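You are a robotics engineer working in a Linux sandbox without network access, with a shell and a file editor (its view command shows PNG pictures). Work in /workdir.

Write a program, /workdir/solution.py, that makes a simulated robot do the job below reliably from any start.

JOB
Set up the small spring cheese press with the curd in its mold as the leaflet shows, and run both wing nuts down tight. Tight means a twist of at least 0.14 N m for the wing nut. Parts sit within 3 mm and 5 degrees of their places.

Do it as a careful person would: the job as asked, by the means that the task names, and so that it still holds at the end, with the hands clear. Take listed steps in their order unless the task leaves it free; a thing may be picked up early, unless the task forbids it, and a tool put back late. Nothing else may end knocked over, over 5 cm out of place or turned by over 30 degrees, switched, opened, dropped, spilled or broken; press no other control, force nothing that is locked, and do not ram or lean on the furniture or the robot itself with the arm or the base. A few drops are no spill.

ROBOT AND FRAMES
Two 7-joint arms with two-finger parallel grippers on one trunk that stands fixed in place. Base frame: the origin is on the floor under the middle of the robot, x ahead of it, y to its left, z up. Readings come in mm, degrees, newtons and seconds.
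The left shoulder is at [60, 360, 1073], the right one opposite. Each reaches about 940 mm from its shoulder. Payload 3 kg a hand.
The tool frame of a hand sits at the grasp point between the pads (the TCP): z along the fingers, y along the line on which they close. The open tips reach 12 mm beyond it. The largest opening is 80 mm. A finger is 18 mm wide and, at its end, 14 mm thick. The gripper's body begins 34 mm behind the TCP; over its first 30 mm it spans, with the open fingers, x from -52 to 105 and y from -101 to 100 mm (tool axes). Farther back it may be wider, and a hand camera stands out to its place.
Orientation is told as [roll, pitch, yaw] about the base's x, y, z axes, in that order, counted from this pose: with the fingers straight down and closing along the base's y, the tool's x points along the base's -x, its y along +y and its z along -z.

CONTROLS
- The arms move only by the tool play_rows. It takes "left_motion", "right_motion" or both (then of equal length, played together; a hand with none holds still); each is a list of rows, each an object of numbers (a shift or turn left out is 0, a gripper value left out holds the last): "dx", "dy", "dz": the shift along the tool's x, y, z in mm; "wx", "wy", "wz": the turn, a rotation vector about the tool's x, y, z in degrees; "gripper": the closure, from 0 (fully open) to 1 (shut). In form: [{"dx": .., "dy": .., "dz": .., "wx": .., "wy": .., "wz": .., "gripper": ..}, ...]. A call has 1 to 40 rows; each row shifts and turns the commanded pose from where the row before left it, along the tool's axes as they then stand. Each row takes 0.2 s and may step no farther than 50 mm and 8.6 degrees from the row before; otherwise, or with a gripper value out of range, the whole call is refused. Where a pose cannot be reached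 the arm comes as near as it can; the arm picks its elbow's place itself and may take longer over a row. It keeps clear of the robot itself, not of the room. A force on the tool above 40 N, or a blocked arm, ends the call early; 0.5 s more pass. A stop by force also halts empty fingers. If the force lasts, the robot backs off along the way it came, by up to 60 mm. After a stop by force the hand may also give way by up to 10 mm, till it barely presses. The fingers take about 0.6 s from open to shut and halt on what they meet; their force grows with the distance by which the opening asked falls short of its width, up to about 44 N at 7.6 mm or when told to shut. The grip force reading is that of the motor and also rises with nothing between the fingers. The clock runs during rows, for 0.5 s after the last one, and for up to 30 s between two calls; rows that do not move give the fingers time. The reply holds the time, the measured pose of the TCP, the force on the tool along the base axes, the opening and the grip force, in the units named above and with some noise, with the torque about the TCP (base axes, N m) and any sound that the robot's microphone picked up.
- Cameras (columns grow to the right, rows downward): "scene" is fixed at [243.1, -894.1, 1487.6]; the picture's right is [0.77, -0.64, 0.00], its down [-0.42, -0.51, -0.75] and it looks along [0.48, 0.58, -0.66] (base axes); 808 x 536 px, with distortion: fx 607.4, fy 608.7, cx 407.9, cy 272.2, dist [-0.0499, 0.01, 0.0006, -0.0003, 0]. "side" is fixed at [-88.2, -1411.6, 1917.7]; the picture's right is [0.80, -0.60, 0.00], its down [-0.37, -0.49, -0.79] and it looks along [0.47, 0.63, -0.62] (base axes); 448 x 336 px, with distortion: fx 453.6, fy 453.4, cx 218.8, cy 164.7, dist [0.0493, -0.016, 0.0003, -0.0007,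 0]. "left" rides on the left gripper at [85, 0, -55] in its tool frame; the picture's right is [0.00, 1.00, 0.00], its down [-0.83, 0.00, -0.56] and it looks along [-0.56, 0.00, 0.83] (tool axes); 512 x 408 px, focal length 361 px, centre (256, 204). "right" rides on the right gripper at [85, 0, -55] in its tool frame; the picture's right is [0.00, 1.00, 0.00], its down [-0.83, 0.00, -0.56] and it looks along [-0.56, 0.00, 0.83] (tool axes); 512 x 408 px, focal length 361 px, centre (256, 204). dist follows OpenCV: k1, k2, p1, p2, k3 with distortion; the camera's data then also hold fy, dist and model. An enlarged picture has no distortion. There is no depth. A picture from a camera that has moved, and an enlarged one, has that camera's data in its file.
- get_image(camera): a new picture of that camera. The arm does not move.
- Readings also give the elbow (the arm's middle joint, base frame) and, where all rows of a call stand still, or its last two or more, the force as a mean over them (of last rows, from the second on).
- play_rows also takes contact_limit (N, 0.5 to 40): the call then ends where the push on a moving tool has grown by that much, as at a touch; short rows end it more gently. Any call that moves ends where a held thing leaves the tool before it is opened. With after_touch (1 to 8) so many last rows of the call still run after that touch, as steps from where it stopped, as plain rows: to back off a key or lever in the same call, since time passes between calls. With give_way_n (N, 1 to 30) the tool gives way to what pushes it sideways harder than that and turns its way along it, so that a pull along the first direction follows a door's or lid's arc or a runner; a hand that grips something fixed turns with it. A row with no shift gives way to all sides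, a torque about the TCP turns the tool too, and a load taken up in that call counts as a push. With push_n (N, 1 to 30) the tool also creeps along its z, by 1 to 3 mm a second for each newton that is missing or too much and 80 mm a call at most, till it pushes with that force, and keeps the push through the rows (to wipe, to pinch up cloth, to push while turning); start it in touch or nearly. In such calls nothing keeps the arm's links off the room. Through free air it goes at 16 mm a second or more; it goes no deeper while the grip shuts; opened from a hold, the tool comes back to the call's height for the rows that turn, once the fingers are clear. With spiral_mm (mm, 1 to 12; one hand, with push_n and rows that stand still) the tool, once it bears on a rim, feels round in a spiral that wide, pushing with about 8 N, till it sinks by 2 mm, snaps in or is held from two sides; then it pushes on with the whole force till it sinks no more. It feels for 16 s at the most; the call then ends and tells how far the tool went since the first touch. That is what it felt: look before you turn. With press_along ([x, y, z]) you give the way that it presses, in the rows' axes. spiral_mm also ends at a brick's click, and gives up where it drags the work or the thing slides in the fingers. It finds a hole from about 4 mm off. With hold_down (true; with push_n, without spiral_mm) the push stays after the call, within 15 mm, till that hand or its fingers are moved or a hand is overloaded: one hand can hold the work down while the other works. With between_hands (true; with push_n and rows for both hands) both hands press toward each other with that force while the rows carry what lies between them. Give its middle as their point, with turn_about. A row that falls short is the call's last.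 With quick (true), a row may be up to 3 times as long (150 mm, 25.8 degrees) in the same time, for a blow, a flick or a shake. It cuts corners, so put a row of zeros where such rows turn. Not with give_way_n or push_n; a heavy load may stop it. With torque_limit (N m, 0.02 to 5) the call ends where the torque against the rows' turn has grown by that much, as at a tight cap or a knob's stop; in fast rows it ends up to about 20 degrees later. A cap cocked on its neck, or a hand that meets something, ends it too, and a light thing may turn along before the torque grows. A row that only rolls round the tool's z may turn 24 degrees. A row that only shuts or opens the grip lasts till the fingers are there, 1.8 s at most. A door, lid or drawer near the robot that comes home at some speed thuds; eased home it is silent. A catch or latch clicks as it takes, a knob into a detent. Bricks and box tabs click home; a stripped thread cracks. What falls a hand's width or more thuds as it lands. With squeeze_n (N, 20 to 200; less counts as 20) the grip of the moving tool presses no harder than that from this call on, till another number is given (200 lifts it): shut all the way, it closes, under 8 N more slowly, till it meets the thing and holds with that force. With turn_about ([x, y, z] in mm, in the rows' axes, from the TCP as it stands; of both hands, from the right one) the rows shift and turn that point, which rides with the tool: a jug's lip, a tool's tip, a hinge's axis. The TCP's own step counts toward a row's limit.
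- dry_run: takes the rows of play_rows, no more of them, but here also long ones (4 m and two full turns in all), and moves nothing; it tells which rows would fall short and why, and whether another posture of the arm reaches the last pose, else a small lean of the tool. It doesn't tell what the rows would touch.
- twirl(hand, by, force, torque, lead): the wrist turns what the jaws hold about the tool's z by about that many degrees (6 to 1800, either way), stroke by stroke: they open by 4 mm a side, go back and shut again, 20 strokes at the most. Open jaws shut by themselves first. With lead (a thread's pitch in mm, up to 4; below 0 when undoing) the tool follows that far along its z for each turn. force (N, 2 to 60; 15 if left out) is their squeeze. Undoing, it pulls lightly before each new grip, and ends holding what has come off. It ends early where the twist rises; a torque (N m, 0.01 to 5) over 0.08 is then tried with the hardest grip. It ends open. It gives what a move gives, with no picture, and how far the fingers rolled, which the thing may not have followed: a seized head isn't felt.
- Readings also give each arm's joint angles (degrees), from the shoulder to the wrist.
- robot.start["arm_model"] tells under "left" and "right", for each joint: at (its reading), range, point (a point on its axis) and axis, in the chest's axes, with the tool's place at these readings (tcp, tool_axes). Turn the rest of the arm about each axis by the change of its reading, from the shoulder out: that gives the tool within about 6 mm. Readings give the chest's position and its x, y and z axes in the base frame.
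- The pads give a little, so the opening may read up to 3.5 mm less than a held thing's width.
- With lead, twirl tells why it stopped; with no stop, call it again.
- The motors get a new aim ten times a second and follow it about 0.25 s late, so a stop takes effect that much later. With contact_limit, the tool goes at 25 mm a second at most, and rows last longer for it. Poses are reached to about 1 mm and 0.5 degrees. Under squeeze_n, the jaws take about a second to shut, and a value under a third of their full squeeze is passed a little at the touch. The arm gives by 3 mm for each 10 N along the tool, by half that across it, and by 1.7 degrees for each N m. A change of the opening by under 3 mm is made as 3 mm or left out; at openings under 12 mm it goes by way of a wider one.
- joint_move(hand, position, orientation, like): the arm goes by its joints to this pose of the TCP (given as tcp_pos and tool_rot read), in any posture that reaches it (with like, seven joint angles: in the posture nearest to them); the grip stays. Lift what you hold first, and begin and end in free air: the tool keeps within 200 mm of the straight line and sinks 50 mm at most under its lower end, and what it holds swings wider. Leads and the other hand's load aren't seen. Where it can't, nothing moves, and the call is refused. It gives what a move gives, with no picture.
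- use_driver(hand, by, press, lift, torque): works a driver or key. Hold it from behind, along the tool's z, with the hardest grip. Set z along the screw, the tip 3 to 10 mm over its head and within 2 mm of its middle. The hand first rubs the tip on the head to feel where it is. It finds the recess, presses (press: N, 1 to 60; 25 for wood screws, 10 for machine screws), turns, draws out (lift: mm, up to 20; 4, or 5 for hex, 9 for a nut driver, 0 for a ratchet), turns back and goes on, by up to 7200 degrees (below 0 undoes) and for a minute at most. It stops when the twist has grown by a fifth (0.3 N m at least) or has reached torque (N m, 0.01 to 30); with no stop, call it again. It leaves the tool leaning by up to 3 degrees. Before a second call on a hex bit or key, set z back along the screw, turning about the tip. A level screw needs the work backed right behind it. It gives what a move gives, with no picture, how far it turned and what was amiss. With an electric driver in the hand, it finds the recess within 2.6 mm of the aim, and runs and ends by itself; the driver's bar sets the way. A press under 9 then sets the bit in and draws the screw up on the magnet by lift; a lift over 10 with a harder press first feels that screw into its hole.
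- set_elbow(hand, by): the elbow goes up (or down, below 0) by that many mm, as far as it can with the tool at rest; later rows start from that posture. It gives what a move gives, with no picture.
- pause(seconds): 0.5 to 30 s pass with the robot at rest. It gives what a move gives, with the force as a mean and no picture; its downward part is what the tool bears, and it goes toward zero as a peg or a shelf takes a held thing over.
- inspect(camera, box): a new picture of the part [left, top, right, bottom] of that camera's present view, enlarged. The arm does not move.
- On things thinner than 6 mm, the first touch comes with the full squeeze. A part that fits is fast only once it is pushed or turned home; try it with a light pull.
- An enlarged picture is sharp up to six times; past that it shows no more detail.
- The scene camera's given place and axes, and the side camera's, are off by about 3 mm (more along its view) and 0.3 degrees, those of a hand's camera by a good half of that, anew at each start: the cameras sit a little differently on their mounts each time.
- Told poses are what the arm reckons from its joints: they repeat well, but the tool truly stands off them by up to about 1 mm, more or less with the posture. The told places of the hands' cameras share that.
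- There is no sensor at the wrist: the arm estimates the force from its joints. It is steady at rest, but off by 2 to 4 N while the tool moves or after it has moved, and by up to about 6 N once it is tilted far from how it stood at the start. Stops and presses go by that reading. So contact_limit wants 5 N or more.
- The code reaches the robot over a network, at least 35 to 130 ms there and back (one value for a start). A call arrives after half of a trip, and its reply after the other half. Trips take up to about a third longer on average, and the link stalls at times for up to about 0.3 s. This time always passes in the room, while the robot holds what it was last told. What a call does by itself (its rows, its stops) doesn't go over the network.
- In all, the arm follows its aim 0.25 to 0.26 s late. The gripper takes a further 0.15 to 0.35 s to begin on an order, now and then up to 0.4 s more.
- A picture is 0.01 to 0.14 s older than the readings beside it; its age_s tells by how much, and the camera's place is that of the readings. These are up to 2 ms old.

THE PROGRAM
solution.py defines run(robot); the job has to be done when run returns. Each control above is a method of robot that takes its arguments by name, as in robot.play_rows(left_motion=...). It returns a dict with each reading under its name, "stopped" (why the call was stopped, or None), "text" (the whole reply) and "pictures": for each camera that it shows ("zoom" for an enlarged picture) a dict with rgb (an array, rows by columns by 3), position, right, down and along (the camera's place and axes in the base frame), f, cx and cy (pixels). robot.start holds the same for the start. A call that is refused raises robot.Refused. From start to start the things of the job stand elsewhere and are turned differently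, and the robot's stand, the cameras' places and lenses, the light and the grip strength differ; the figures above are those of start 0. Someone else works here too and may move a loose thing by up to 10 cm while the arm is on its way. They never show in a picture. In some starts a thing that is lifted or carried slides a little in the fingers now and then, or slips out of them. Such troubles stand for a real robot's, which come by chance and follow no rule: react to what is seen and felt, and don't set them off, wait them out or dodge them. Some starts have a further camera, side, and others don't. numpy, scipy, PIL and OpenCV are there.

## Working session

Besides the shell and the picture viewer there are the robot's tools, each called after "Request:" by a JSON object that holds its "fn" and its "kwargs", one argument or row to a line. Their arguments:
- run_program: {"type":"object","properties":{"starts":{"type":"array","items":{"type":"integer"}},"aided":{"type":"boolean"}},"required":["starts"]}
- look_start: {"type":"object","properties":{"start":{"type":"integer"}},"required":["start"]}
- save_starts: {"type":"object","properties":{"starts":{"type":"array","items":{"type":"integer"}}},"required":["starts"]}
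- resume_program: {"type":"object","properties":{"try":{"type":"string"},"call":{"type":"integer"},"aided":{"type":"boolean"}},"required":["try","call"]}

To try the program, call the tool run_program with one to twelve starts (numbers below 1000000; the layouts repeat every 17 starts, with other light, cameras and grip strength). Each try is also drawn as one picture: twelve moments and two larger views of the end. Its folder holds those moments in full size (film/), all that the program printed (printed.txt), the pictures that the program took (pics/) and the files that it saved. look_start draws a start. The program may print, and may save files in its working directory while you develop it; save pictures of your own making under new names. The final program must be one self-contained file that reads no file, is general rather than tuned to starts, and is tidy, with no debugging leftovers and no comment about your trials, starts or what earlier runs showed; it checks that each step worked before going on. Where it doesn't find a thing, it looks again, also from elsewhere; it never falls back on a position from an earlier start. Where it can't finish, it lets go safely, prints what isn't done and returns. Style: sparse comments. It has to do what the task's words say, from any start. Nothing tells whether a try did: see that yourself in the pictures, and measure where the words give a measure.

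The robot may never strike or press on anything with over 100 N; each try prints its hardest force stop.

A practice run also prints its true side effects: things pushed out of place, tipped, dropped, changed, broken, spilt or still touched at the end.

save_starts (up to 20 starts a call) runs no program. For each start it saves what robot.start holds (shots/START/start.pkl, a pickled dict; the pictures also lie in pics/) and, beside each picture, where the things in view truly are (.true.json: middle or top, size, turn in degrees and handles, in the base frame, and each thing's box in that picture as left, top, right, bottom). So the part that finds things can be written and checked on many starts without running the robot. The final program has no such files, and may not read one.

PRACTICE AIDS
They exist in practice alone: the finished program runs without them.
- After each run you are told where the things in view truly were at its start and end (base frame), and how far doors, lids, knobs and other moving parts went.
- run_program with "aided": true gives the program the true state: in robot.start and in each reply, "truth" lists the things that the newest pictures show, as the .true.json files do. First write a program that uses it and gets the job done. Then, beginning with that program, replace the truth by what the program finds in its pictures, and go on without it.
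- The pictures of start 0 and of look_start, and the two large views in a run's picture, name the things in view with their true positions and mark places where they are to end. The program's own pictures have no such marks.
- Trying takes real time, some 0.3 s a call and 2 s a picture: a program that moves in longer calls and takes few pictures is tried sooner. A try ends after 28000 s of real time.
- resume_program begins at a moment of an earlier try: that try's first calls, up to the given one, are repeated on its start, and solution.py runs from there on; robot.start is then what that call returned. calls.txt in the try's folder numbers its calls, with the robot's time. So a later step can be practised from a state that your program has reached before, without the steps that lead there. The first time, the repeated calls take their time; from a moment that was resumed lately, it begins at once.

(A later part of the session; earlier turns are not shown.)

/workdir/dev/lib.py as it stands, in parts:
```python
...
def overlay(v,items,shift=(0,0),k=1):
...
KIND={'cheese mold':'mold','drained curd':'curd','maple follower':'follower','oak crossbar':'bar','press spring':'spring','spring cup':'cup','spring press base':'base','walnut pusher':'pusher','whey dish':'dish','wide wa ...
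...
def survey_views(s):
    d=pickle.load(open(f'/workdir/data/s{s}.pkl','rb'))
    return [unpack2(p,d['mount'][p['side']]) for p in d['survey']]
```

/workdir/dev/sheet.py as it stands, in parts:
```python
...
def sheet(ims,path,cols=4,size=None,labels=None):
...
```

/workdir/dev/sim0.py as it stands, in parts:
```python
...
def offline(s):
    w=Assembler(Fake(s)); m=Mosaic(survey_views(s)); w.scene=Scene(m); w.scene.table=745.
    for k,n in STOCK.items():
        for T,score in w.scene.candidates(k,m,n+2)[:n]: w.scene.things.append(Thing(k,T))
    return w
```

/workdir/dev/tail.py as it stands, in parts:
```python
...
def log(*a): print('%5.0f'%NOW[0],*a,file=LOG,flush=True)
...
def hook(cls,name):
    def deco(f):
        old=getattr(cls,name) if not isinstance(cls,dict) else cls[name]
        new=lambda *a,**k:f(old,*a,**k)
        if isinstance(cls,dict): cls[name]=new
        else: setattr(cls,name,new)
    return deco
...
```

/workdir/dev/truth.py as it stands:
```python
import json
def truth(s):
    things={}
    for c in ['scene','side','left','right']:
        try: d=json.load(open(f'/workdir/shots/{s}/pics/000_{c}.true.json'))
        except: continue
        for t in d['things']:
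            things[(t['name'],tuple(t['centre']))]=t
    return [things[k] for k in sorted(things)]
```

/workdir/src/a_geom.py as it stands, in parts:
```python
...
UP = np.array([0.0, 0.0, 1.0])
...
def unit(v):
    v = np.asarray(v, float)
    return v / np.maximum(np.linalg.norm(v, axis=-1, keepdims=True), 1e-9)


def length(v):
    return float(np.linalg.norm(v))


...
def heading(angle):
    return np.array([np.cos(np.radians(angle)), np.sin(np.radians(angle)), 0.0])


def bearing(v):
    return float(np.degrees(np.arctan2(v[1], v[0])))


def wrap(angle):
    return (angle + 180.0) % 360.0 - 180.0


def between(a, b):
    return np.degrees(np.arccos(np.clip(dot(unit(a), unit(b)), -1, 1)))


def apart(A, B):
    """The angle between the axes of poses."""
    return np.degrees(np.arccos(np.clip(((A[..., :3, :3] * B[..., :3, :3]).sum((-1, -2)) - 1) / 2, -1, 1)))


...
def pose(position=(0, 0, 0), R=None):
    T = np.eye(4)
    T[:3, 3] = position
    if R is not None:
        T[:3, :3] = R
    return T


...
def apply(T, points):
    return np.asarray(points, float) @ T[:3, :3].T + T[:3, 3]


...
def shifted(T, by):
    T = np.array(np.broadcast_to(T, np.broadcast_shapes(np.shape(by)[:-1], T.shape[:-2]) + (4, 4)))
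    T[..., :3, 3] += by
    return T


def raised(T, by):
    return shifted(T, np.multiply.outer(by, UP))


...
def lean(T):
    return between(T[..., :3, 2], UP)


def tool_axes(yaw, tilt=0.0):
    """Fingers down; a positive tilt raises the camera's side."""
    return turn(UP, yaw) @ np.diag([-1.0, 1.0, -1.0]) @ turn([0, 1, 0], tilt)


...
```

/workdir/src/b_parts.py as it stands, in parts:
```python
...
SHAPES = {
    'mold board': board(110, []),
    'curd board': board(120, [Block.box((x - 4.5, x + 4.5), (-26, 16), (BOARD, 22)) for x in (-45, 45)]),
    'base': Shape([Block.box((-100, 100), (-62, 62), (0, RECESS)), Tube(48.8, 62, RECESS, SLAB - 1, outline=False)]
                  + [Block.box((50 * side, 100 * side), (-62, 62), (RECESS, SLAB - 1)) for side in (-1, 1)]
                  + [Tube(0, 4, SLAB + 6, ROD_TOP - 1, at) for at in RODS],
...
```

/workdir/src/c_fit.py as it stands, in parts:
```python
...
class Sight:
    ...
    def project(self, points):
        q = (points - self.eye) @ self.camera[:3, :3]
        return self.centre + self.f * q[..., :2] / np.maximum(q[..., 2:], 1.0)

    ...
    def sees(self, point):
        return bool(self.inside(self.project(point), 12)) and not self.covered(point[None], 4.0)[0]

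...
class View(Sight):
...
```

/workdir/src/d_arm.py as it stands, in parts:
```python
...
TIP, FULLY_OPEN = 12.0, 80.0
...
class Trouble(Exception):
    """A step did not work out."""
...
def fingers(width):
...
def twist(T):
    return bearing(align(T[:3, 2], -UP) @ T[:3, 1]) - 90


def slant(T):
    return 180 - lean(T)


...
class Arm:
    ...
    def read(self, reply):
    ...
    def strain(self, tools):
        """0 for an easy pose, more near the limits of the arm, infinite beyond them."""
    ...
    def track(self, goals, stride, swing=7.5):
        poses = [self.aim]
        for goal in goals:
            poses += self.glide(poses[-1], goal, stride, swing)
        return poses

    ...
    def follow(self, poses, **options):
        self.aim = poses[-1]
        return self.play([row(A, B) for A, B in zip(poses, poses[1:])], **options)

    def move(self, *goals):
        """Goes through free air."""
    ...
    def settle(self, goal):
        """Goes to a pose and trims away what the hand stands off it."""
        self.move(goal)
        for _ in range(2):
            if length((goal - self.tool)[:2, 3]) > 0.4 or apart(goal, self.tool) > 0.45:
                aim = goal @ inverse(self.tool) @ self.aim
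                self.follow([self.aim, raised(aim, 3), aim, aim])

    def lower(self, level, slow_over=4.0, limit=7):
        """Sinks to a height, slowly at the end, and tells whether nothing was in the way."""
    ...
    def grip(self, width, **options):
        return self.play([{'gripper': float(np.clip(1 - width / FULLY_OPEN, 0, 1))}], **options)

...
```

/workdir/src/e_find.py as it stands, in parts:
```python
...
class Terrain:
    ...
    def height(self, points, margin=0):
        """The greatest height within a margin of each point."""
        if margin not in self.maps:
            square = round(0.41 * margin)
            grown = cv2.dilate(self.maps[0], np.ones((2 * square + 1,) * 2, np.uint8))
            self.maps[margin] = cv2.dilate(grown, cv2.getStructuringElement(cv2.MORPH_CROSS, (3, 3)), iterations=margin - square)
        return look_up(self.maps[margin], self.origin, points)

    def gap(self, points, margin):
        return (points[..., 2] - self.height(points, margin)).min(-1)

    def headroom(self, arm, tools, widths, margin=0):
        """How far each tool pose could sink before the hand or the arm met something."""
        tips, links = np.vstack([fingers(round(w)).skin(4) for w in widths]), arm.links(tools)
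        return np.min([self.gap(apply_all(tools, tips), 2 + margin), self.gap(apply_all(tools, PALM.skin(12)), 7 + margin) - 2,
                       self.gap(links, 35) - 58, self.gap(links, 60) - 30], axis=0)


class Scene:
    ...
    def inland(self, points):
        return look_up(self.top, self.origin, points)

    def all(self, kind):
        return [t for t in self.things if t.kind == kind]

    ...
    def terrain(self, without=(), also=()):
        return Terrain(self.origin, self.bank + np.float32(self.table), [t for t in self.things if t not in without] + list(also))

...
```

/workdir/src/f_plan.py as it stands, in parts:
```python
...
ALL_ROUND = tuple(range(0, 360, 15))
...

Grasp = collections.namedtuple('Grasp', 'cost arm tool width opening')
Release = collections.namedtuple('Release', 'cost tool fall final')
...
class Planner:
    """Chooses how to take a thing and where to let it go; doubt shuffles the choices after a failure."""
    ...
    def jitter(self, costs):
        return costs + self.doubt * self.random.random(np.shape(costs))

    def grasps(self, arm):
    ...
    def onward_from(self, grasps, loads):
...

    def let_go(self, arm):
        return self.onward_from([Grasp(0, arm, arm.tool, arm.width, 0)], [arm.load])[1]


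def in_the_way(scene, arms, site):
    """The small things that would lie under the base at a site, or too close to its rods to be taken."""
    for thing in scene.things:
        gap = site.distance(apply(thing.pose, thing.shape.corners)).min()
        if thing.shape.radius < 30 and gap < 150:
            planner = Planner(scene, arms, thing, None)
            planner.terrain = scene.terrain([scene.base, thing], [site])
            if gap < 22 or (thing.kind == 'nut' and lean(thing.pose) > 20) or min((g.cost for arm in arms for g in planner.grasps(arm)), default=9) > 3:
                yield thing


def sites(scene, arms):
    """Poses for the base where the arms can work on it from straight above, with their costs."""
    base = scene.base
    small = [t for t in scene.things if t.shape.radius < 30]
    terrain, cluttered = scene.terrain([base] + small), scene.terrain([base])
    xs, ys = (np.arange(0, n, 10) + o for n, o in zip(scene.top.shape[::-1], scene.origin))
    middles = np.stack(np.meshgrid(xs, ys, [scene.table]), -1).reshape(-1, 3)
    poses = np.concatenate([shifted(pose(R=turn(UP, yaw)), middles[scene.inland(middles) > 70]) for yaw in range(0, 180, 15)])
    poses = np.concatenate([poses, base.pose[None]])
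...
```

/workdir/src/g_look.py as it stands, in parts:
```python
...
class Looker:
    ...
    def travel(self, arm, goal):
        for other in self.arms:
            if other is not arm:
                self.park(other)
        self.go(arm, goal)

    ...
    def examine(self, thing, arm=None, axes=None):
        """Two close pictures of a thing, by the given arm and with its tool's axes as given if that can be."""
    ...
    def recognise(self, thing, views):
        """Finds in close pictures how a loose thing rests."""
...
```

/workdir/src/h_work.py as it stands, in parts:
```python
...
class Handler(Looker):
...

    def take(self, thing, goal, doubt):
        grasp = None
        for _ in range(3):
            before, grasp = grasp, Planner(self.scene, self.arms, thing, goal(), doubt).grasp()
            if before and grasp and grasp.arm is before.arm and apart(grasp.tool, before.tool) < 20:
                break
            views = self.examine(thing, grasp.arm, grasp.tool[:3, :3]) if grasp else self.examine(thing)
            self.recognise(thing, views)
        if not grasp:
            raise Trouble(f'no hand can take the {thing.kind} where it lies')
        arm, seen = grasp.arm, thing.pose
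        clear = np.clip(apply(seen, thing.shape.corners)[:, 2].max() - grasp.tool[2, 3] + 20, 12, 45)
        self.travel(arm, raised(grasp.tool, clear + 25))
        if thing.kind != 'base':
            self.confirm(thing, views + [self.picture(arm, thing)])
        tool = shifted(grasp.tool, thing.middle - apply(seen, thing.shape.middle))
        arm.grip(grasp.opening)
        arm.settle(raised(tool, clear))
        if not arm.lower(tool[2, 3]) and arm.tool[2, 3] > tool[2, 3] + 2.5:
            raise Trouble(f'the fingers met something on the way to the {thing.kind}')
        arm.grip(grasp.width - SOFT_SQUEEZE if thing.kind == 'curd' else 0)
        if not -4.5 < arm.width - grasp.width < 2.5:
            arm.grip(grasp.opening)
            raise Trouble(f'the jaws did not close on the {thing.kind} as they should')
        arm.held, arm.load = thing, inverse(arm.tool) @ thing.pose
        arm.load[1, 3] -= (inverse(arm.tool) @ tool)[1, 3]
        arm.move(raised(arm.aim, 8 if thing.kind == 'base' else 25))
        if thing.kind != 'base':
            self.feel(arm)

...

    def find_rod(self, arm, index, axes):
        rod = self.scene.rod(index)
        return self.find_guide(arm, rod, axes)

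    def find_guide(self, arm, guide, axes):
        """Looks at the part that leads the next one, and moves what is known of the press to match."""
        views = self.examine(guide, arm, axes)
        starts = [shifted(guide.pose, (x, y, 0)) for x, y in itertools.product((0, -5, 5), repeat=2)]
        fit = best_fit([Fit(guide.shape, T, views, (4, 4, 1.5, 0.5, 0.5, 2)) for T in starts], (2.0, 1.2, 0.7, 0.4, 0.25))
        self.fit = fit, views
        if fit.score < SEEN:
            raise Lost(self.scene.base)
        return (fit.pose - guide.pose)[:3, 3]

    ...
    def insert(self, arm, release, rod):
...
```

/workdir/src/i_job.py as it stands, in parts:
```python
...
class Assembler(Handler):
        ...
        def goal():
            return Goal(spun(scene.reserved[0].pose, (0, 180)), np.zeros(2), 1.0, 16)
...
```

```bash
cd /workdir; cat dev/tail.py dev/mk.sh dev/lib.py dev/sim0.py; tail -40 solution.py; ls runs runs/014_start0 runs/014_start0/d | head -100
```

```text
# ---- development harness
import time,pickle,os,traceback
np.set_printoptions(precision=2,suppress=True,linewidth=200)
LOG=open('log.txt','w'); T0=time.time(); NOW=[0]; LAST=[None]; COUNT=[0]
def log(*a): print('%5.0f'%NOW[0],*a,file=LOG,flush=True)
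def ps(T): return '%s y%.0f l%.1f'%(np.round(T[:3,3],1),bearing(T[:3,0]),lean(T))
def ts(T): return '%s y%.0f s%.1f'%(np.round(T[:3,3],1),wrap(twist(T)),slant(T))
def say(a,tag=''):
    r=a.reply; g=lambda k:r[a.side+'_'+k]
    extra=[l[:260] for l in r['text'].split('\n') if not l.startswith(('time','left','right','chest','truth'))]
    log('   ',tag,a.side[0],ts(a.tool),'err',np.round(a.tool[:3,3]-a.aim[:3,3],1),'F',g('wrist_force'),'M',g('moment')[2],'w',g('grip_width'),g('gripper_force'),'q',[int(v) for v in g('joint angles')],extra or '')
def packv(v):
    cov=[(next((k for k,s in SHAPES.items() if s is sh),None) or float(2*np.abs(sh.corners[:,1]).min()),T,m) for sh,T,m in v.covers]
    return dict(png=cv2.imencode('.png',v.rgb)[1],camera=v.camera,f=v.f,centre=v.centre,covers=cov)
def dump(tag,**k):
    COUNT[0]+=1; os.makedirs('d',exist_ok=True)
    k['views']=[packv(v) for v in k['views']]
    pickle.dump(k,open('d/%03d_%s.pkl'%(COUNT[0],tag.replace(' ','')),'wb')); return COUNT[0]
def hook(cls,name):
    def deco(f):
        old=getattr(cls,name) if not isinstance(cls,dict) else cls[name]
        new=lambda *a,**k:f(old,*a,**k)
        if isinstance(cls,dict): cls[name]=new
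        else: setattr(cls,name,new)
    return deco
@hook(Arm,'read')
def _(old,a,reply):
    old(a,reply); NOW[0]=reply['time']
    if reply['stopped']: say(a,'STOP')
@hook(Arm,'raise_elbow')
def _(old,a):
    t=NOW[0]; q=a.reply[a.side+'_joint angles']; old(a)
    if NOW[0]!=t: log('    elbow raised from',[int(v) for v in q],'to',[int(v) for v in a.reply[a.side+'_joint angles']])
@hook(Arm,'calibrate')
def _(old,a,views):
    s=old(a,views); log('calibrated',a.side,a.mount,'%.2f'%s,'offset',a.offset); return s
@hook(Arm,'reaches')
def _(old,a,goals):
    ok=old(a,goals)
    if not ok: log('    no reach',a.side,[ts(g) for g in goals])
    return ok
@hook(globals(),'identify')
def _(old,kind,starts,views):
    LAST[0]=old(kind,starts,views); return LAST[0]
@hook(Looker,'recognise')
def _(old,w,thing,views,*a,**k):
    before=thing.pose
    try: return old(w,thing,views,*a,**k)
    finally:
        T,s=LAST[0]; n=dump('rec_'+thing.kind,kind=thing.kind,before=before,pose=T,score=s,views=views,things=[(t.kind,t.pose) for t in w.scene.things],table=w.scene.table)
        log('  recognise #%d'%n,thing.kind,'%.2f'%s,ps(T),'mid',np.round(apply(T,thing.shape.middle),1),'moved',np.round(apply(T,thing.shape.middle)-apply(before,thing.shape.middle),1))
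@hook(Looker,'look_round')
def _(old,w):
    old(w); log('table %.1f'%w.scene.table,'real %.0f'%(time.time()-T0))
    for t in w.scene.things: log('  have',t.kind,np.round(t.middle),'l%.0f y%.0f'%(lean(t.pose),bearing(t.pose[:3,0])))
@hook(Looker,'search')
def _(old,w,kind,near=None):
    log('SEARCH',kind,near); return old(w,kind,near)
@hook(Handler,'feel')
def _(old,w,arm):
    before=arm.load
    try: return old(w,arm)
    finally:
        fit,stayed,slid,view=w.fit; new=inverse(arm.tool)@fit.pose; mid=fit.shape.middle
        n=dump('feel_'+arm.held.kind,kind=arm.held.kind,before=arm.tool@before,pose=fit.pose,tool=arm.tool,score=fit.score,views=[view])
        log('  feel #%d'%n,arm.held.kind,'%.2f (gain %.1f / %.1f)'%(fit.score,stayed.gain,slid.gain),'shift',apply(new,mid)-apply(before,mid),'turn',rotvec(new[:3,:3]@before[:3,:3].T).round(1),'w',arm.width)
@hook(Handler,'find_guide')
def _(old,w,arm,guide,axes):
    w.fit=None
    try: return old(w,arm,guide,axes)
    finally:
        if w.fit:
            fit,views=w.fit; n=dump('guide_'+guide.kind,kind=guide.kind,before=guide.pose,pose=fit.pose,score=fit.score,views=views)
            log('  guide #%d'%n,guide.kind,'%.2f'%fit.score,ps(fit.pose),'moved',(fit.pose-guide.pose)[:3,3])
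@hook(Handler,'confirm')
def _(old,w,thing,views):
    b=thing.middle; old(w,thing,views); dump('conf_'+thing.kind,kind=thing.kind,before=thing.pose,pose=thing.pose,score=0,views=views); log('  confirm moved',thing.middle-b)
@hook(Planner,'onward_from')
def _(old,p,grasps,loads):
    t=time.time(); g,r=old(p,grasps,loads)
    log('  plan',p.thing.kind,'n%d'%len(grasps),'none' if not g else '%s grasp %.1f %s open %.0f -> %s %.1f %s fall %.1f lean %.0f'%(g.arm.side,g.cost,ts(g.tool),g.opening,'final' if r.final else 'stage',r.cost,ts(r.tool),r.fall,lean(r.tool@loads[[x is g for x in grasps].index(True)])),'%.1fs'%(time.time()-t))
    return g,r
@hook(Arm,'grip')
def _(old,a,width,**k):
    r=old(a,width,**k)
    if width<79: say(a,'grip %.1f'%width)
    return r
@hook(Arm,'lower')
def _(old,a,level,*b,**k):
    r=old(a,level,*b,**k); log('    lowered',r,'%.1f over the level'%(a.tool[2,3]-level),'F',a.force); return r
@hook(Handler,'recover')
def _(old,w,trouble):
    log('TROUBLE',trouble); return old(w,trouble)
@hook(Handler,'is_seated')
def _(old,w,thing,rod):
    ok=old(w,thing,rod); log('  seated',ok,thing.kind,(thing.pose-w.seat(thing.kind,rod))[:3,3],'lean %.1f'%lean(thing.pose)); return ok
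def checkpoint(w,name):
    w.arms[0].read(w.robot.pause(seconds=0.5))
    sc=dict(w.scene.__dict__,things=[{k:v for k,v in t.__dict__.items() if k!='shape'} for t in w.scene.things])
    arms=[{k:v for k,v in a.__dict__.items() if k not in('robot','held')}|{'held':w.scene.things.index(a.held) if a.held else None} for a in w.arms]
    pickle.dump((sc,arms),open('cp_%s.pkl'%name,'wb')); log('CHECKPOINT',name,'time',NOW[0],'real %.0f'%(time.time()-T0))
def restore(robot,path):
    sc,arms=pickle.load(open(path,'rb'))
    w=Assembler.__new__(Assembler); w.robot=robot; w.scene=Scene.__new__(Scene); w.scene.__dict__=sc
    things=[]
    for d in sc['things']:
        t=Thing(d['kind'],d['pose']); t.__dict__.update(d); things.append(t)
    w.scene.things=things; w.arms=[]
    for d in arms:
        a=Arm.__new__(Arm); a.__dict__=d; a.robot=robot; a.held=None if d['held'] is None else things[d['held']]; w.arms.append(a)
    return w
# usage: sh dev/mk.sh [extra files...] ; stdin is appended
cat /workdir/src/[a-y]_*.py /workdir/dev/tail.py "$@" - > /workdir/solution.py; python3 -m py_compile /workdir/solution.py
import glob,sys,pickle
sys.path.insert(0,'/workdir/dev')
for _f in sorted(glob.glob('/workdir/src/[a-y]_*.py')): exec(compile(open(_f).read(),_f,'exec'))
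from sheet import sheet
def mkview(c,covers=()):
    cam=pose(c['position'],Rotation.from_matrix(np.c_[c['right'],c['down'],c['along']]).as_matrix())
    return View(c['rgb'],cam,c['f'],(c['cx']-0.5,c['cy']-0.5),covers)
def overlay(v,items,shift=(0,0),k=1):
    im=v.rgb[...,::-1].copy()
    if k!=1: im=cv2.resize(im,None,fx=k,fy=k,interpolation=cv2.INTER_CUBIC)
    for shape,T in items:
        P,u,n=v.outline(shape,T)
        if not len(P): continue
        u=u+np.array(shift)*(v.f/v.depth(P))[:,None]
        for a in (u+0.5)*k-0.5: cv2.circle(im,(int(a[0]*16),int(a[1]*16)),16,(0,255,0),-1,cv2.LINE_AA,4)
    return im
def unpack(d): return View(d['rgb'],d['camera'],d['f'],d['centre'],[(fingers(round(d["width"])),d['tool'],0.7)])
from truth import truth
KIND={'cheese mold':'mold','drained curd':'curd','maple follower':'follower','oak crossbar':'bar','press spring':'spring','spring cup':'cup','spring press base':'base','walnut pusher':'pusher','whey dish':'dish','wide washer':'washer','wing nut':'nut','cheese mold board':'mold board','curd board':'curd board'}
def unpack2(p,mount):
    tool=p['camera']@inverse(CAMERA)
    return View(p['rgb'],shifted(p['camera'],tool[:3,:3]@mount),p['f'],p['centre'],[(fingers(round(p["width"])),tool,0.7)])
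def survey_views(s):
    d=pickle.load(open(f'/workdir/data/s{s}.pkl','rb'))
    return [unpack2(p,d['mount'][p['side']]) for p in d['survey']]
# offline stand-ins for planning tests
import sys; sys.path.insert(0,'/workdir/dev')
from lib import *
class Fake:
    def __init__(s,start): s.start=pickle.load(open(f'/workdir/shots/{start}/start.pkl','rb'))
    def get_image(s,camera): return s.start
def offline(s):
    w=Assembler(Fake(s)); m=Mosaic(survey_views(s)); w.scene=Scene(m); w.scene.table=745.
    for k,n in STOCK.items():
        for T,score in w.scene.candidates(k,m,n+2)[:n]: w.scene.things.append(Thing(k,T))
    return w
def _(old,a,width,**k):
    r=old(a,width,**k)
    if width<79: say(a,'grip %.1f'%width)
    return r
@hook(Arm,'lower')
def _(old,a,level,*b,**k):
    r=old(a,level,*b,**k); log('    lowered',r,'%.1f over the level'%(a.tool[2,3]-level),'F',a.force); return r
@hook(Handler,'recover')
def _(old,w,trouble):
    log('TROUBLE',trouble); return old(w,trouble)
@hook(Handler,'is_seated')
def _(old,w,thing,rod):
    ok=old(w,thing,rod); log('  seated',ok,thing.kind,(thing.pose-w.seat(thing.kind,rod))[:3,3],'lean %.1f'%lean(thing.pose)); return ok
def checkpoint(w,name):
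    w.arms[0].read(w.robot.pause(seconds=0.5))
    sc=dict(w.scene.__dict__,things=[{k:v for k,v in t.__dict__.items() if k!='shape'} for t in w.scene.things])
    arms=[{k:v for k,v in a.__dict__.items() if k not in('robot','held')}|{'held':w.scene.things.index(a.held) if a.held else None} for a in w.arms]
    pickle.dump((sc,arms),open('cp_%s.pkl'%name,'wb')); log('CHECKPOINT',name,'time',NOW[0],'real %.0f'%(time.time()-T0))
def restore(robot,path):
    sc,arms=pickle.load(open(path,'rb'))
    w=Assembler.__new__(Assembler); w.robot=robot; w.scene=Scene.__new__(Scene); w.scene.__dict__=sc
    things=[]
    for d in sc['things']:
        t=Thing(d['kind'],d['pose']); t.__dict__.update(d); things.append(t)
    w.scene.things=things; w.arms=[]
    for d in arms:
        a=Arm.__new__(Arm); a.__dict__=d; a.robot=robot; a.held=None if d['held'] is None else things[d['held']]; w.arms.append(a)
    return w
def run(robot):
    w=Assembler(robot)
    try:
        w.look_round(); checkpoint(w,'look')
        w.bring_base(); checkpoint(w,'base')
        for k in ('dish','mold','curd','follower','pusher','bar'):
            log('==',k); w.install(k); checkpoint(w,k)
        for k in ('cup','spring','washer'):
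            for r in (0,1):
                log('==',k,r); w.install(k,r); checkpoint(w,k+str(r))
    except Exception: log(traceback.format_exc())
    print('real %.0f'%(time.time()-T0))
runs:
002_start0
003_start1
004_start3
005_start2
006_start2
007_start14
008_start0
008_start1
008_start2
008_start3
008_start4
008_start5
009_start10
009_start11
009_start12
009_start13
009_start14
009_start15
009_start16
009_start6
009_start7
009_start8
009_start9
010_start16
011_start16
012_start16
013_start9
014_start0

runs/014_start0:
calls.txt
cp_look.pkl
d
film
film.png
log.txt
pics
printed.txt
solution.py

runs/014_start0/d:
001_rec_nut.pkl
002_rec_nut.pkl
003_rec_spring.pkl
004_rec_spring.pkl
005_rec_nut.pkl
006_rec_nut.pkl
007_rec_nut.pkl
008_rec_nut.pkl
009_rec_nut.pkl
010_rec_nut.pkl
011_rec_nut.pkl
012_rec_nut.pkl
013_rec_nut.pkl
014_rec_nut.pkl
015_rec_nut.pkl
016_rec_nut.pkl
017_rec_nut.pkl
018_rec_nut.pkl
019_rec_nut.pkl
020_rec_nut.pkl
021_rec_nut.pkl
022_rec_nut.pkl
023_rec_nut.pkl
024_rec_nut.pkl
025_rec_nut.pkl
026_rec_nut.pkl
027_rec_nut.pkl
028_rec_nut.pkl
```

```bash
cd /workdir; cat dev/sheet.py dev/truth.py; cat >> dev/lib.py <<'EOF'
def unpackv(p):
    cov=[(SHAPES[k] if isinstance(k,str) else fingers(round(k)),T,m) for k,T,m in p['covers']]
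    return View(cv2.imdecode(p['png'],1),p['camera'],p['f'],p['centre'],cov)
def load(path):
    d=pickle.load(open(path,'rb')); d['views']=[unpackv(v) for v in d['views']]; return d
def ps(T): return '%s y%.0f l%.1f'%(np.round(T[:3,3],1),bearing(T[:3,0]),lean(T))
def ts(T): return '%s y%.0f s%.1f'%(np.round(T[:3,3],1),wrap(twist(T)),slant(T))
np.set_printoptions(precision=2,suppress=True,linewidth=200)
EOF
cat > dev/show.py <<'EOF'
# show.py run_dir n1 n2 ... : overlays of dumped views -> /tmp/show.png
import sys; sys.path.insert(0,'/workdir/dev')
from lib import *
run=sys.argv[1]; ims=[]; raw='raw' in sys.argv
for n in [a for a in sys.argv[2:] if a.isdigit()]:
    f=glob.glob(f'{run}/d/{int(n):03d}_*.pkl')[0]; d=load(f)
    for v in d['views']:
        im=overlay(v,[] if raw else [(SHAPES[d['kind']],d['pose'])])
        cv2.putText(im,'%s %s %.2f'%(n,f.split('/')[-1][4:-4],d['score']),(4,16),0,0.55,(0,0,255),2); ims.append(cv2.resize(im,(448,357),interpolation=cv2.INTER_AREA))
c=min(4,len(ims))
while len(ims)%c: ims.append(np.zeros_like(ims[0]))
cv2.imwrite('/tmp/show.png',np.vstack([np.hstack(ims[i:i+c]) for i in range(0,len(ims),c)]))
EOF
python3 dev/show.py runs/014_start0 1 2; head -40 runs/014_start0/log.txt
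```

```text
import cv2,numpy as np
def sheet(ims,path,cols=4,size=None,labels=None):
    size=size or (ims[0].shape[1],ims[0].shape[0])
    t=[]
    for i,im in enumerate(ims):
        im=cv2.resize(np.ascontiguousarray(im),size,interpolation=cv2.INTER_AREA)
        if labels: cv2.putText(im,str(labels[i]),(3,14),0,0.5,(0,255,255),1)
        t.append(im)
    while len(t)%cols: t.append(np.zeros_like(t[0]))
    cv2.imwrite(path,np.vstack([np.hstack(t[i:i+cols]) for i in range(0,len(t),cols)]))
import json
def truth(s):
    things={}
    for c in ['scene','side','left','right']:
        try: d=json.load(open(f'/workdir/shots/{s}/pics/000_{c}.true.json'))
        except: continue
        for t in d['things']:
            things[(t['name'],tuple(t['centre']))]=t
    return [things[k] for k in sorted(things)]
    2     elbow raised from [6, -27, -18, 143, -9, 63, -5] to [6, -27, -18, 143, -9, 63, -5]
   22 calibrated left [ 0.42 -1.18  1.15] 0.81 offset [-0.3  -0.02 -0.56]
   46 calibrated right [-0.1   0.51  1.02] 0.79 offset [-0.36 -0.52  0.41]
   70   recognise #1 nut 0.55 [ 645.1 -645.4  755.2] y124 l90.4 mid [ 653.6 -639.6  755.1] moved [-0.2 -0.2  1.2]
   77   recognise #2 nut 0.56 [705.3 -42.  754.2] y-156 l79.9 mid [700.5 -33.1 756. ] moved [ 0.8  0.3 -2.8]
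   85   recognise #3 spring 0.38 [ 626.9 -552.8  745. ] y-0 l0.2 mid [ 626.9 -552.9  759. ] moved [-0.3 -1.3  1.9]
   94   recognise #4 spring 0.50 [716.8 171.4 755.3] y0 l0.3 mid [716.9 171.3 769.3] moved [-0.3 -0.4 -3.8]
   94 table 746.3 real 101
   94   have curd board [ 760. -465.  758.] l0 y-90
   94   have mold board [750. 103. 757.] l0 y-91
   94   have base [ 810. -205.  829.] l0 y-96
   94   have bar [ 755. -465.  775.] l0 y-90
   94   have dish [858. 160. 770.] l3 y-0
   94   have mold [746.  55. 788.] l0 y-0
   94   have curd [ 839. -385.  779.] l3 y-0
   94   have follower [ 925. -537.  763.] l1 y-0
   94   have pusher [ 838. -550.  772.] l0 y0
   94   have cup [642. 164. 761.] l1 y0
   94   have cup [ 644. -376.  762.] l2 y-0
   94   have washer [ 685. -495.  768.] l9 y-0
   94   have washer [675.  74. 769.] l2 y-0
   94   have nut [ 654. -640.  755.] l90 y124
   94   have nut [700. -33. 756.] l80 y-156
   94   have spring [ 627. -553.  759.] l0 y-0
   94   have spring [717. 171. 769.] l0 y0
   96 CHECKPOINT look time 95.9 real 102
   96   plan nut n0 none 0.0s
  108     elbow raised from [-1, 51, 36, 97, -61, 38, -110] to [16, 44, 14, 100, -37, 28, -122]
  111     elbow raised from [23, 51, 16, 85, -36, 36, -119] to [32, 50, 5, 86, -23, 32, -126]
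  111   recognise #5 nut 0.56 [704.5 -43.  753.4] y-157 l80.1 mid [699.7 -34.  755.2] moved [-0.7 -0.9 -0.8]
  111   plan nut n0 none 0.0s
  116   recognise #6 nut 0.55 [704.7 -42.8 753.4] y-157 l80.0 mid [699.9 -33.9 755.2] moved [ 0.2  0.1 -0. ]
  116   plan nut n0 none 0.0s
  120   recognise #7 nut 0.56 [704.7 -42.7 753.5] y-157 l80.0 mid [699.9 -33.8 755.2] moved [0.  0.1 0.1]
  120 TROUBLE no hand can take the nut where it lies
  123   plan nut n0 none 0.0s
  127   recognise #8 nut 0.56 [704.8 -42.7 753.6] y-157 l80.0 mid [700.  -33.8 755.4] moved [0.1 0.  0.1]
  127   plan nut n0 none 0.0s
  132   recognise #9 nut 0.56 [704.6 -42.8 753.5] y-157 l80.0 mid [699.8 -33.8 755.3] moved [-0.2 -0.1 -0.1]
  132   plan nut n0 none 0.0s
```

View /tmp/show.png

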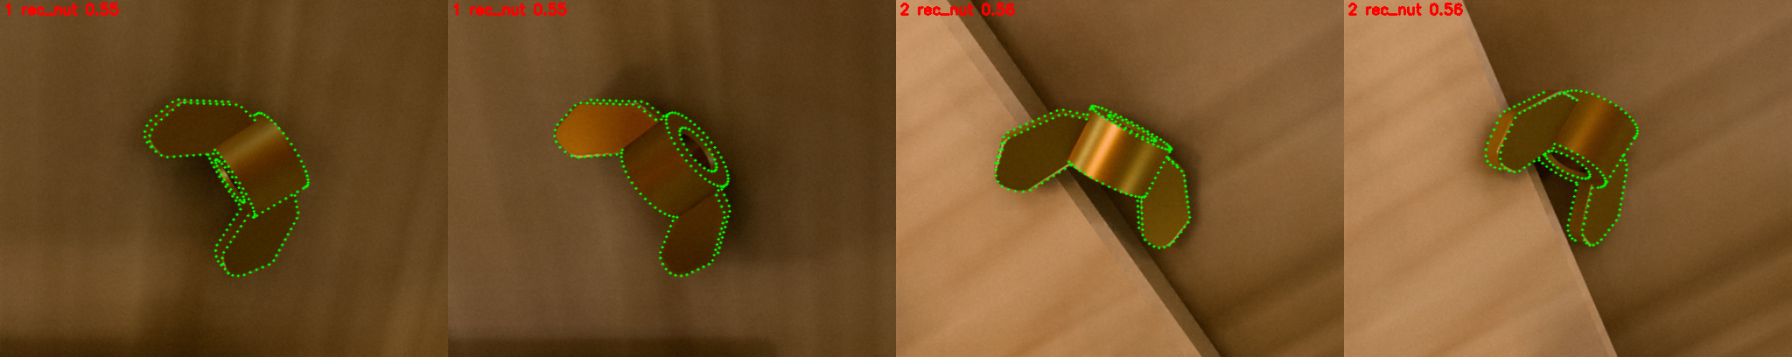

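```bash
cd /workdir; cat > /tmp/a.py <<'EOF'
import sys; sys.path.insert(0,'/workdir/dev')
from lib import *
for n in (1,2,5):
    d=load(glob.glob(f'runs/014_start0/d/{n:03d}_*')[0]); T=d['pose']
    print(n,ps(T),'x-axis elev',90-between(T[:3,0],UP), 'tips',apply(T,[(19.25,0,12),(-19.25,0,12)]), 'lowest',apply(T,SHAPES['nut'].corners)[:,2].min())
for k,T in d['things']:
    if 'board' in k: print(k,ps(T),apply(T,SHAPES[k].solids[0].corners)[4:])
for s in range(17):
    print(s,[(KIND.get(t['name'],t['name']),np.round(t['centre']).tolist(),{k:v for k,v in t.items() if k in('turn','tilt','lean','size')}) for t in truth(s) if t['name']=='wing nut'])
print(truth(0)[-1])
EOF
python3 /tmp/a.py
```

```text
1 [ 645.1 -645.4  755.2] y124 l90.4 x-axis elev -0.6949351200342022 tips [[ 644.22 -622.74  754.86]
 [ 665.85 -654.59  755.32]] lowest 746.7545455725748
2 [705.3 -42.  754.2] y-156 l79.9 x-axis elev -25.50320712050032 tips [[683.78 -38.62 748.05]
 [715.56 -24.57 764.62]] lowest 745.9789521024603
5 [704.5 -43.  753.4] y-157 l80.1 x-axis elev -25.912401473297223 tips [[683.03 -39.37 747.08]
 [714.85 -25.7  763.9 ]] lowest 745.1640555164557
curd board [ 760.  -464.8  745.5] y-90 l0.4 [[ 639.76 -334.98  757.24]
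 [ 640.23 -594.97  758.6 ]
 [ 880.23 -594.55  757.72]
 [ 879.76 -334.55  756.36]]
mold board [749.9 102.7 744. ] y-91 l0.0 [[642.73 235.09 756.1 ]
 [637.1  -24.85 756.05]
 [857.05 -29.61 755.88]
 [862.68 230.33 755.93]]
0 [('nut', [654.0, -640.0, 753.0], {'size': [39.0, 17.0, 21.0], 'tilt': 90}), ('nut', [701.0, -33.0, 755.0], {'size': [39.0, 17.0, 21.0], 'tilt': 80})]
1 [('nut', [629.0, -553.0, 753.0], {'size': [39.0, 17.0, 21.0], 'tilt': 90}), ('nut', [751.0, 10.0, 765.0], {'size': [39.0, 17.0, 21.0], 'tilt': 90})]
2 [('nut', [666.0, -78.0, 753.0], {'size': [39.0, 17.0, 21.0], 'tilt': 90}), ('nut', [702.0, -624.0, 753.0], {'size': [39.0, 17.0, 21.0], 'tilt': 90})]
3 [('nut', [673.0, -625.0, 753.0], {'size': [39.0, 17.0, 21.0], 'tilt': 90}), ('nut', [694.0, -78.0, 753.0], {'size': [39.0, 17.0, 21.0], 'tilt': 90})]
4 [('nut', [640.0, -17.0, 754.0], {'size': [39.0, 17.0, 21.0], 'tilt': 97}), ('nut', [646.0, -546.0, 765.0], {'size': [39.0, 17.0, 21.0], 'tilt': 90})]
5 [('nut', [723.0, -14.0, 765.0], {'size': [39.0, 17.0, 21.0], 'tilt': 90}), ('nut', [749.0, -610.0, 753.0], {'size': [39.0, 17.0, 21.0], 'tilt': 90})]
6 [('nut', [622.0, -609.0, 753.0], {'size': [39.0, 17.0, 21.0], 'tilt': 90}), ('nut', [680.0, -233.0, 753.0], {'size': [39.0, 17.0, 21.0], 'tilt': 90})]
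7 [('nut', [631.0, -444.0, 755.0], {'size': [39.0, 17.0, 21.0], 'tilt': 89}), ('nut', [679.0, 49.0, 765.0], {'size': [39.0, 17.0, 21.0], 'tilt': 90})]
8 [('nut', [632.0, -618.0, 753.0], {'size': [39.0, 17.0, 21.0], 'tilt': 90}), ('nut', [653.0, -29.0, 765.0], {'size': [39.0, 17.0, 21.0], 'tilt': 90})]
9 [('nut', [625.0, -561.0, 753.0], {'size': [39.0, 17.0, 21.0], 'tilt': 90}), ('nut', [750.0, -45.0, 765.0], {'size': [39.0, 17.0, 21.0], 'tilt': 90})]
10 [('nut', [641.0, -581.0, 765.0], {'size': [39.0, 17.0, 21.0], 'tilt': 90}), ('nut', [685.0, -57.0, 753.0], {'size': [39.0, 17.0, 21.0], 'tilt': 90})]
11 [('nut', [727.0, -10.0, 752.0], {'size': [39.0, 17.0, 21.0], 'tilt': 124}), ('nut', [734.0, -563.0, 752.0], {'size': [39.0, 17.0, 21.0], 'tilt': 124})]
12 [('nut', [637.0, -509.0, 755.0], {'size': [39.0, 17.0, 21.0], 'tilt': 77}), ('nut', [714.0, 6.0, 765.0], {'size': [39.0, 17.0, 21.0], 'tilt': 90})]
13 [('nut', [673.0, -91.0, 753.0], {'size': [39.0, 17.0, 21.0], 'tilt': 90}), ('nut', [678.0, -624.0, 753.0], {'size': [39.0, 17.0, 21.0], 'tilt': 90})]
14 [('nut', [620.0, -385.0, 755.0], {'size': [39.0, 17.0, 21.0], 'tilt': 0}), ('nut', [696.0, 51.0, 765.0], {'size': [39.0, 17.0, 21.0], 'tilt': 90})]
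15 [('nut', [631.0, -612.0, 753.0], {'size': [39.0, 17.0, 21.0], 'tilt': 90}), ('nut', [652.0, -124.0, 753.0], {'size': [39.0, 17.0, 21.0], 'tilt': 90})]
16 [('nut', [650.0, -493.0, 764.0], {'size': [39.0, 17.0, 21.0], 'tilt': 124}), ('nut', [667.0, -7.0, 754.0], {'size': [39.0, 17.0, 21.0], 'tilt': 84})]
{'name': 'wing nut', 'centre': [701.0, -33.0, 755.0], 'size': [39.0, 17.0, 21.0], 'yaw': -156.0, 'tilt': 80, 'foot_top_z': [737.0, 772.0]}
```

```bash
cd /workdir; python3 - <<'EOF'
import re
p='src/f_plan.py'; s=open(p).read()
s=s.replace('''    def let_go(self, arm):
        return self.onward_from([Grasp(0, arm, arm.tool, arm.width, 0)], [arm.load])[1]
''','''    def let_go(self, arm):
        return self.onward_from([Grasp(0, arm, arm.tool, arm.width, 0)], [arm.load])[1]

    def shove(self):
        """The arm and the ends of a level push with shut fingers that brings the thing into the open."""
        middle, skin = self.thing.middle, apply(self.thing.pose, self.thing.shape.skin(2))
        best = np.inf, None
        for way in ALL_ROUND:
            along, across = ((skin - middle) @ heading(way + a) for a in (0, 90))
            end = middle + SHOVE * heading(way)
            if self.scene.inland(end) < 45 or min(self.terrain.gap(skin + d * heading(way), 0) for d in range(10, SHOVE + 10, 5)) < -3:
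                continue
            crowded = np.mean([self.terrain.height(end, int(self.thing.shape.radius) + m) > skin[:, 2].min() + 5 for m in range(0, 30, 5)])
            line = middle + np.outer(np.linspace(along.min() - 14, along[np.abs(across) < 14].min() - 9 + SHOVE, 12), heading(way))
            for arm, flip, tilt in itertools.product(self.arms, (0, 180), (0, 20)):
                tools = shifted(pose(R=tool_axes(way + flip, tilt)), line)
                tools = raised(tools, 1.5 - self.terrain.headroom(arm, tools, [0]).min())
                bite = skin[np.abs(across) < 10, 2].max() - tools[0, 2, 3] + TIP
                cost = self.jitter(arm.strain(tools).max() + 4 * crowded + 6 / bite + tilt / 20) if bite > 1.5 else np.inf
                if cost < best[0]:
                    best = cost, (arm, tools[0], tools[-1], end)
        return best[1]
''')
s=s.replace("Grasp = collections","SHOVE = 40\n\nGrasp = collections",1).replace("5)}\n\nSHOVE","5)}\nSHOVE")
open(p,'w').write(s)
p='src/h_work.py'; s=open(p).read()
a=s.index("    def take(self"); b=s.index("        arm, seen = grasp.arm")
s=s[:a]+'''    def shove(self, thing, doubt):
        push = Planner(self.scene, self.arms, thing, None, doubt).shove()
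        if not push:
            raise Trouble(f'no hand can take the {thing.kind} where it lies')
        arm, start, stop, end = push
        self.travel(arm, raised(start, 45))
        arm.grip(0)
        arm.settle(raised(start, 20))
        if arm.lower(start[2, 3]):
            arm.follow(arm.track([shifted(arm.aim, (stop - start)[:3, 3])], 4), contact_limit=10)
            thing.pose = shifted(thing.pose, end - thing.middle)
        arm.move(raised(shifted(arm.aim, 3 * unit((start - stop)[:3, 3])), 45))
        arm.grip(FULLY_OPEN)

    def size_up(self, thing, goal, doubt):
        """Looks at a thing from where the hand will come, until the way to take it is settled."""
        grasp = Planner(self.scene, self.arms, thing, goal(), doubt).grasp()
        for looks in range(6):
            views = self.examine(thing, grasp.arm, grasp.tool[:3, :3]) if grasp else self.examine(thing)
            self.recognise(thing, views)
            before, grasp = grasp, Planner(self.scene, self.arms, thing, goal(), doubt).grasp()
            if not grasp:
                self.shove(thing, doubt)
            elif before and grasp.arm is before.arm and (looks or apart(grasp.tool, before.tool) < 20):
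                return grasp, views
        raise Trouble(f'no hand can take the {thing.kind} where it lies')

    def take(self, thing, goal, doubt):
        grasp, views = self.size_up(thing, goal, doubt)
'''+s[b:]
a=s.index("    def find_rod("); b=s.index("    def find_guide(")
s=s[:a]+s[b:]
open(p,'w').write(s)
EOF
cat >> dev/tail.py <<'EOF'
@hook(Planner,'shove')
def _(old,p):
    t=time.time(); r=old(p); log('  SHOVE',p.thing.kind,r and (r[0].side,ts(r[1]),ts(r[2])),'%.1fs'%(time.time()-t)); return r
EOF
cat > /tmp/v.py <<'EOF'
import sys,time; sys.path.insert(0,'/workdir/dev')
from sim0 import *
import multiprocessing as mp
def job(s):
    w=offline(s); out=[]
    for t in w.scene.things:
        if 'board' in t.kind: continue
        p=Planner(w.scene,w.arms,t,None); g=sorted((g for a in w.arms for g in p.grasps(a)),key=lambda g:g.cost)
        if not g or g[0].cost>3:
            t0=time.time(); r=p.shove() if not g else None
            out.append('%d %s %s l%.0f cost %s shove %s'%(s,t.kind,t.middle.round(),lean(t.pose),g and round(g[0].cost,1),r and (r[0].side,ts(r[1]),r[3].round(),round(time.time()-t0,1))))
    return out
with mp.Pool(2) as P:
    for o in P.imap(job,range(17)):
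        for l in o: print(l,flush=True)
EOF
OMP_NUM_THREADS=1 python3 /tmp/v.py
```

```text
1 nut [ 629. -554.  755.] l87 cost [] shove ('right', '[ 653.3 -560.3  772.3] y-15 s0.0', array([ 590., -543.,  755.]), 0.2)
2 pusher [ 930. -422.  760.] l1 cost [] shove None
3 pusher [ 924. -519.  759.] l1 cost 4.1 shove None
4 pusher [ 933. -461.  761.] l1 cost 6.7 shove None
4 cup [ 792. -617.  756.] l89 cost [] shove ('right', '[ 798.  -595.7  773.9] y75 s0.0', array([ 782., -655.,  756.]), 0.2)
4 nut [640. -17. 754.] l97 cost [] shove ('left', '[667.1 -23.9 772. ] y165 s0.0', array([602.,  -6., 754.]), 0.2)
5 pusher [ 934. -483.  762.] l2 cost 4.7 shove None
5 nut [ 752. -609.  754.] l88 cost [] shove ('right', '[ 765.2 -586.6  771.8] y60 s0.0', array([ 732., -643.,  754.]), 0.2)
6 spring [883. 165. 751.] l86 cost [] shove None
7 nut [ 631. -444.  754.] l88 cost [] shove ('right', '[ 655.9 -429.1  771.5] y30 s0.0', array([ 596., -464.,  754.]), 0.2)
8 cup [900.  89. 752.] l2 cost [] shove None
9 pusher [ 922. -539.  758.] l1 cost 3.5 shove None
9 nut [ 625. -563.  752.] l86 cost [] shove None
10 nut [686. -56. 751.] l96 cost [] shove ('left', '[692.  -32.  770.1] y-105 s0.0', array([675., -95., 751.]), 0.1)
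10 spring [896. 132. 761.] l4 cost 4.4 shove None
11 cup [883. 231. 755.] l33 cost [] shove ('left', '[855.3 231.4 774.1] y-180 s20.0', array([923., 231., 755.]), 0.2)
11 nut [ 733. -562.  754.] l128 cost [] shove ('right', '[ 757.2 -538.   773.1] y45 s0.0', array([ 705., -590.,  754.]), 0.2)
11 nut [727. -10. 753.] l124 cost [] shove ('left', '[740.2  13.9 774.2] y-120 s0.0', array([707., -44., 753.]), 0.2)
12 pusher [ 938. -417.  759.] l0 cost [] shove None
12 cup [842. 118. 762.] l1 cost [] shove None
12 nut [ 636. -509.  754.] l86 cost [] shove ('right', '[ 661.  -515.1  771.7] y-15 s0.0', array([ 598., -498.,  754.]), 0.1)
13 pusher [ 926. -483.  759.] l1 cost 3.1 shove None
15 follower [ 922. -422.  761.] l1 cost 3.6 shove None
16 nut [668.  -6. 754.] l85 cost [] shove ('left', '[680.7  15.3 770.8] y-120 s0.0', array([648., -41., 754.]), 0.2)
```

```bash
cd /workdir; cat > /tmp/v2.py <<'EOF'
import sys,time; sys.path.insert(0,'/workdir/dev')
from sim0 import *
import multiprocessing as mp
cases=[(2,'pusher',930,-422),(12,'pusher',938,-417),(6,'spring',883,165),(8,'cup',900,89),(9,'nut',625,-563),(12,'cup',842,118),(11,'cup',883,231),(4,'pusher',933,-461)]
def job(c):
    s,k,x,y=c
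    w=offline(s); t=min(w.scene.all(k),key=lambda t:length(t.middle[:2]-(x,y)))
    vs=sorted((v for v in survey_views(s) if v.sees(t.middle)),key=lambda v:length((v.eye-t.middle)[:2])); v=vs[0]
    im=overlay(v,[(o.shape,o.pose) for o in w.scene.things],k=2); u=(v.project(t.middle)*2).astype(int)
    im=cv2.copyMakeBorder(im,200,200,200,200,0)[u[1]:u[1]+400,u[0]:u[0]+400]
    te=w.scene.terrain(); c=(t.middle[:2]-te.origin).astype(int)
    h=np.pad(np.clip((te.maps[0]-745)*4,0,255).astype(np.uint8),100)[c[1]:c[1]+200,c[0]:c[0]+200]
    h=cv2.applyColorMap(cv2.resize(h.T[::-1,::-1].copy(),(400,400),interpolation=0),cv2.COLORMAP_JET)
    cv2.putText(im,'%d %s'%(s,k),(4,16),0,0.6,(0,0,255),2)
    tr=[q for q in truth(s) if KIND.get(q['name'])==k]
    return np.hstack([im,h]),(s,k,t.middle.round(),[(q['centre'],q.get('tilt')) for q in tr])
with mp.Pool(2) as P: r=P.map(job,cases)
for _,o in r: print(o)
sheet([i for i,_ in r],'/tmp/show.png',2,size=(700,350))
EOF
OMP_NUM_THREADS=1 python3 /tmp/v2.py
```

```text
(2, 'pusher', array([ 930., -422.,  760.]), [([931.0, -421.0, 760.0], 0)])
(12, 'pusher', array([ 938., -417.,  759.]), [([938.0, -416.0, 760.0], 0)])
(6, 'spring', array([883., 165., 751.]), [([714.0, -585.0, 771.0], 0), ([886.0, 164.0, 759.0], 0)])
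(8, 'cup', array([900.,  89., 752.]), [([702.0, -388.0, 762.0], 0), ([899.0, 88.0, 750.0], 0)])
(9, 'nut', array([ 625., -563.,  752.]), [([625.0, -561.0, 753.0], 90), ([750.0, -45.0, 765.0], 90)])
(12, 'cup', array([842., 118., 762.]), [([647.0, -338.0, 762.0], 0), ([842.0, 119.0, 762.0], 0)])
(11, 'cup', array([883., 231., 755.]), [([708.0, -326.0, 762.0], 0), ([883.0, 233.0, 756.0], 32)])
(4, 'pusher', array([ 933., -461.,  761.]), [([934.0, -460.0, 760.0], 0)])
```

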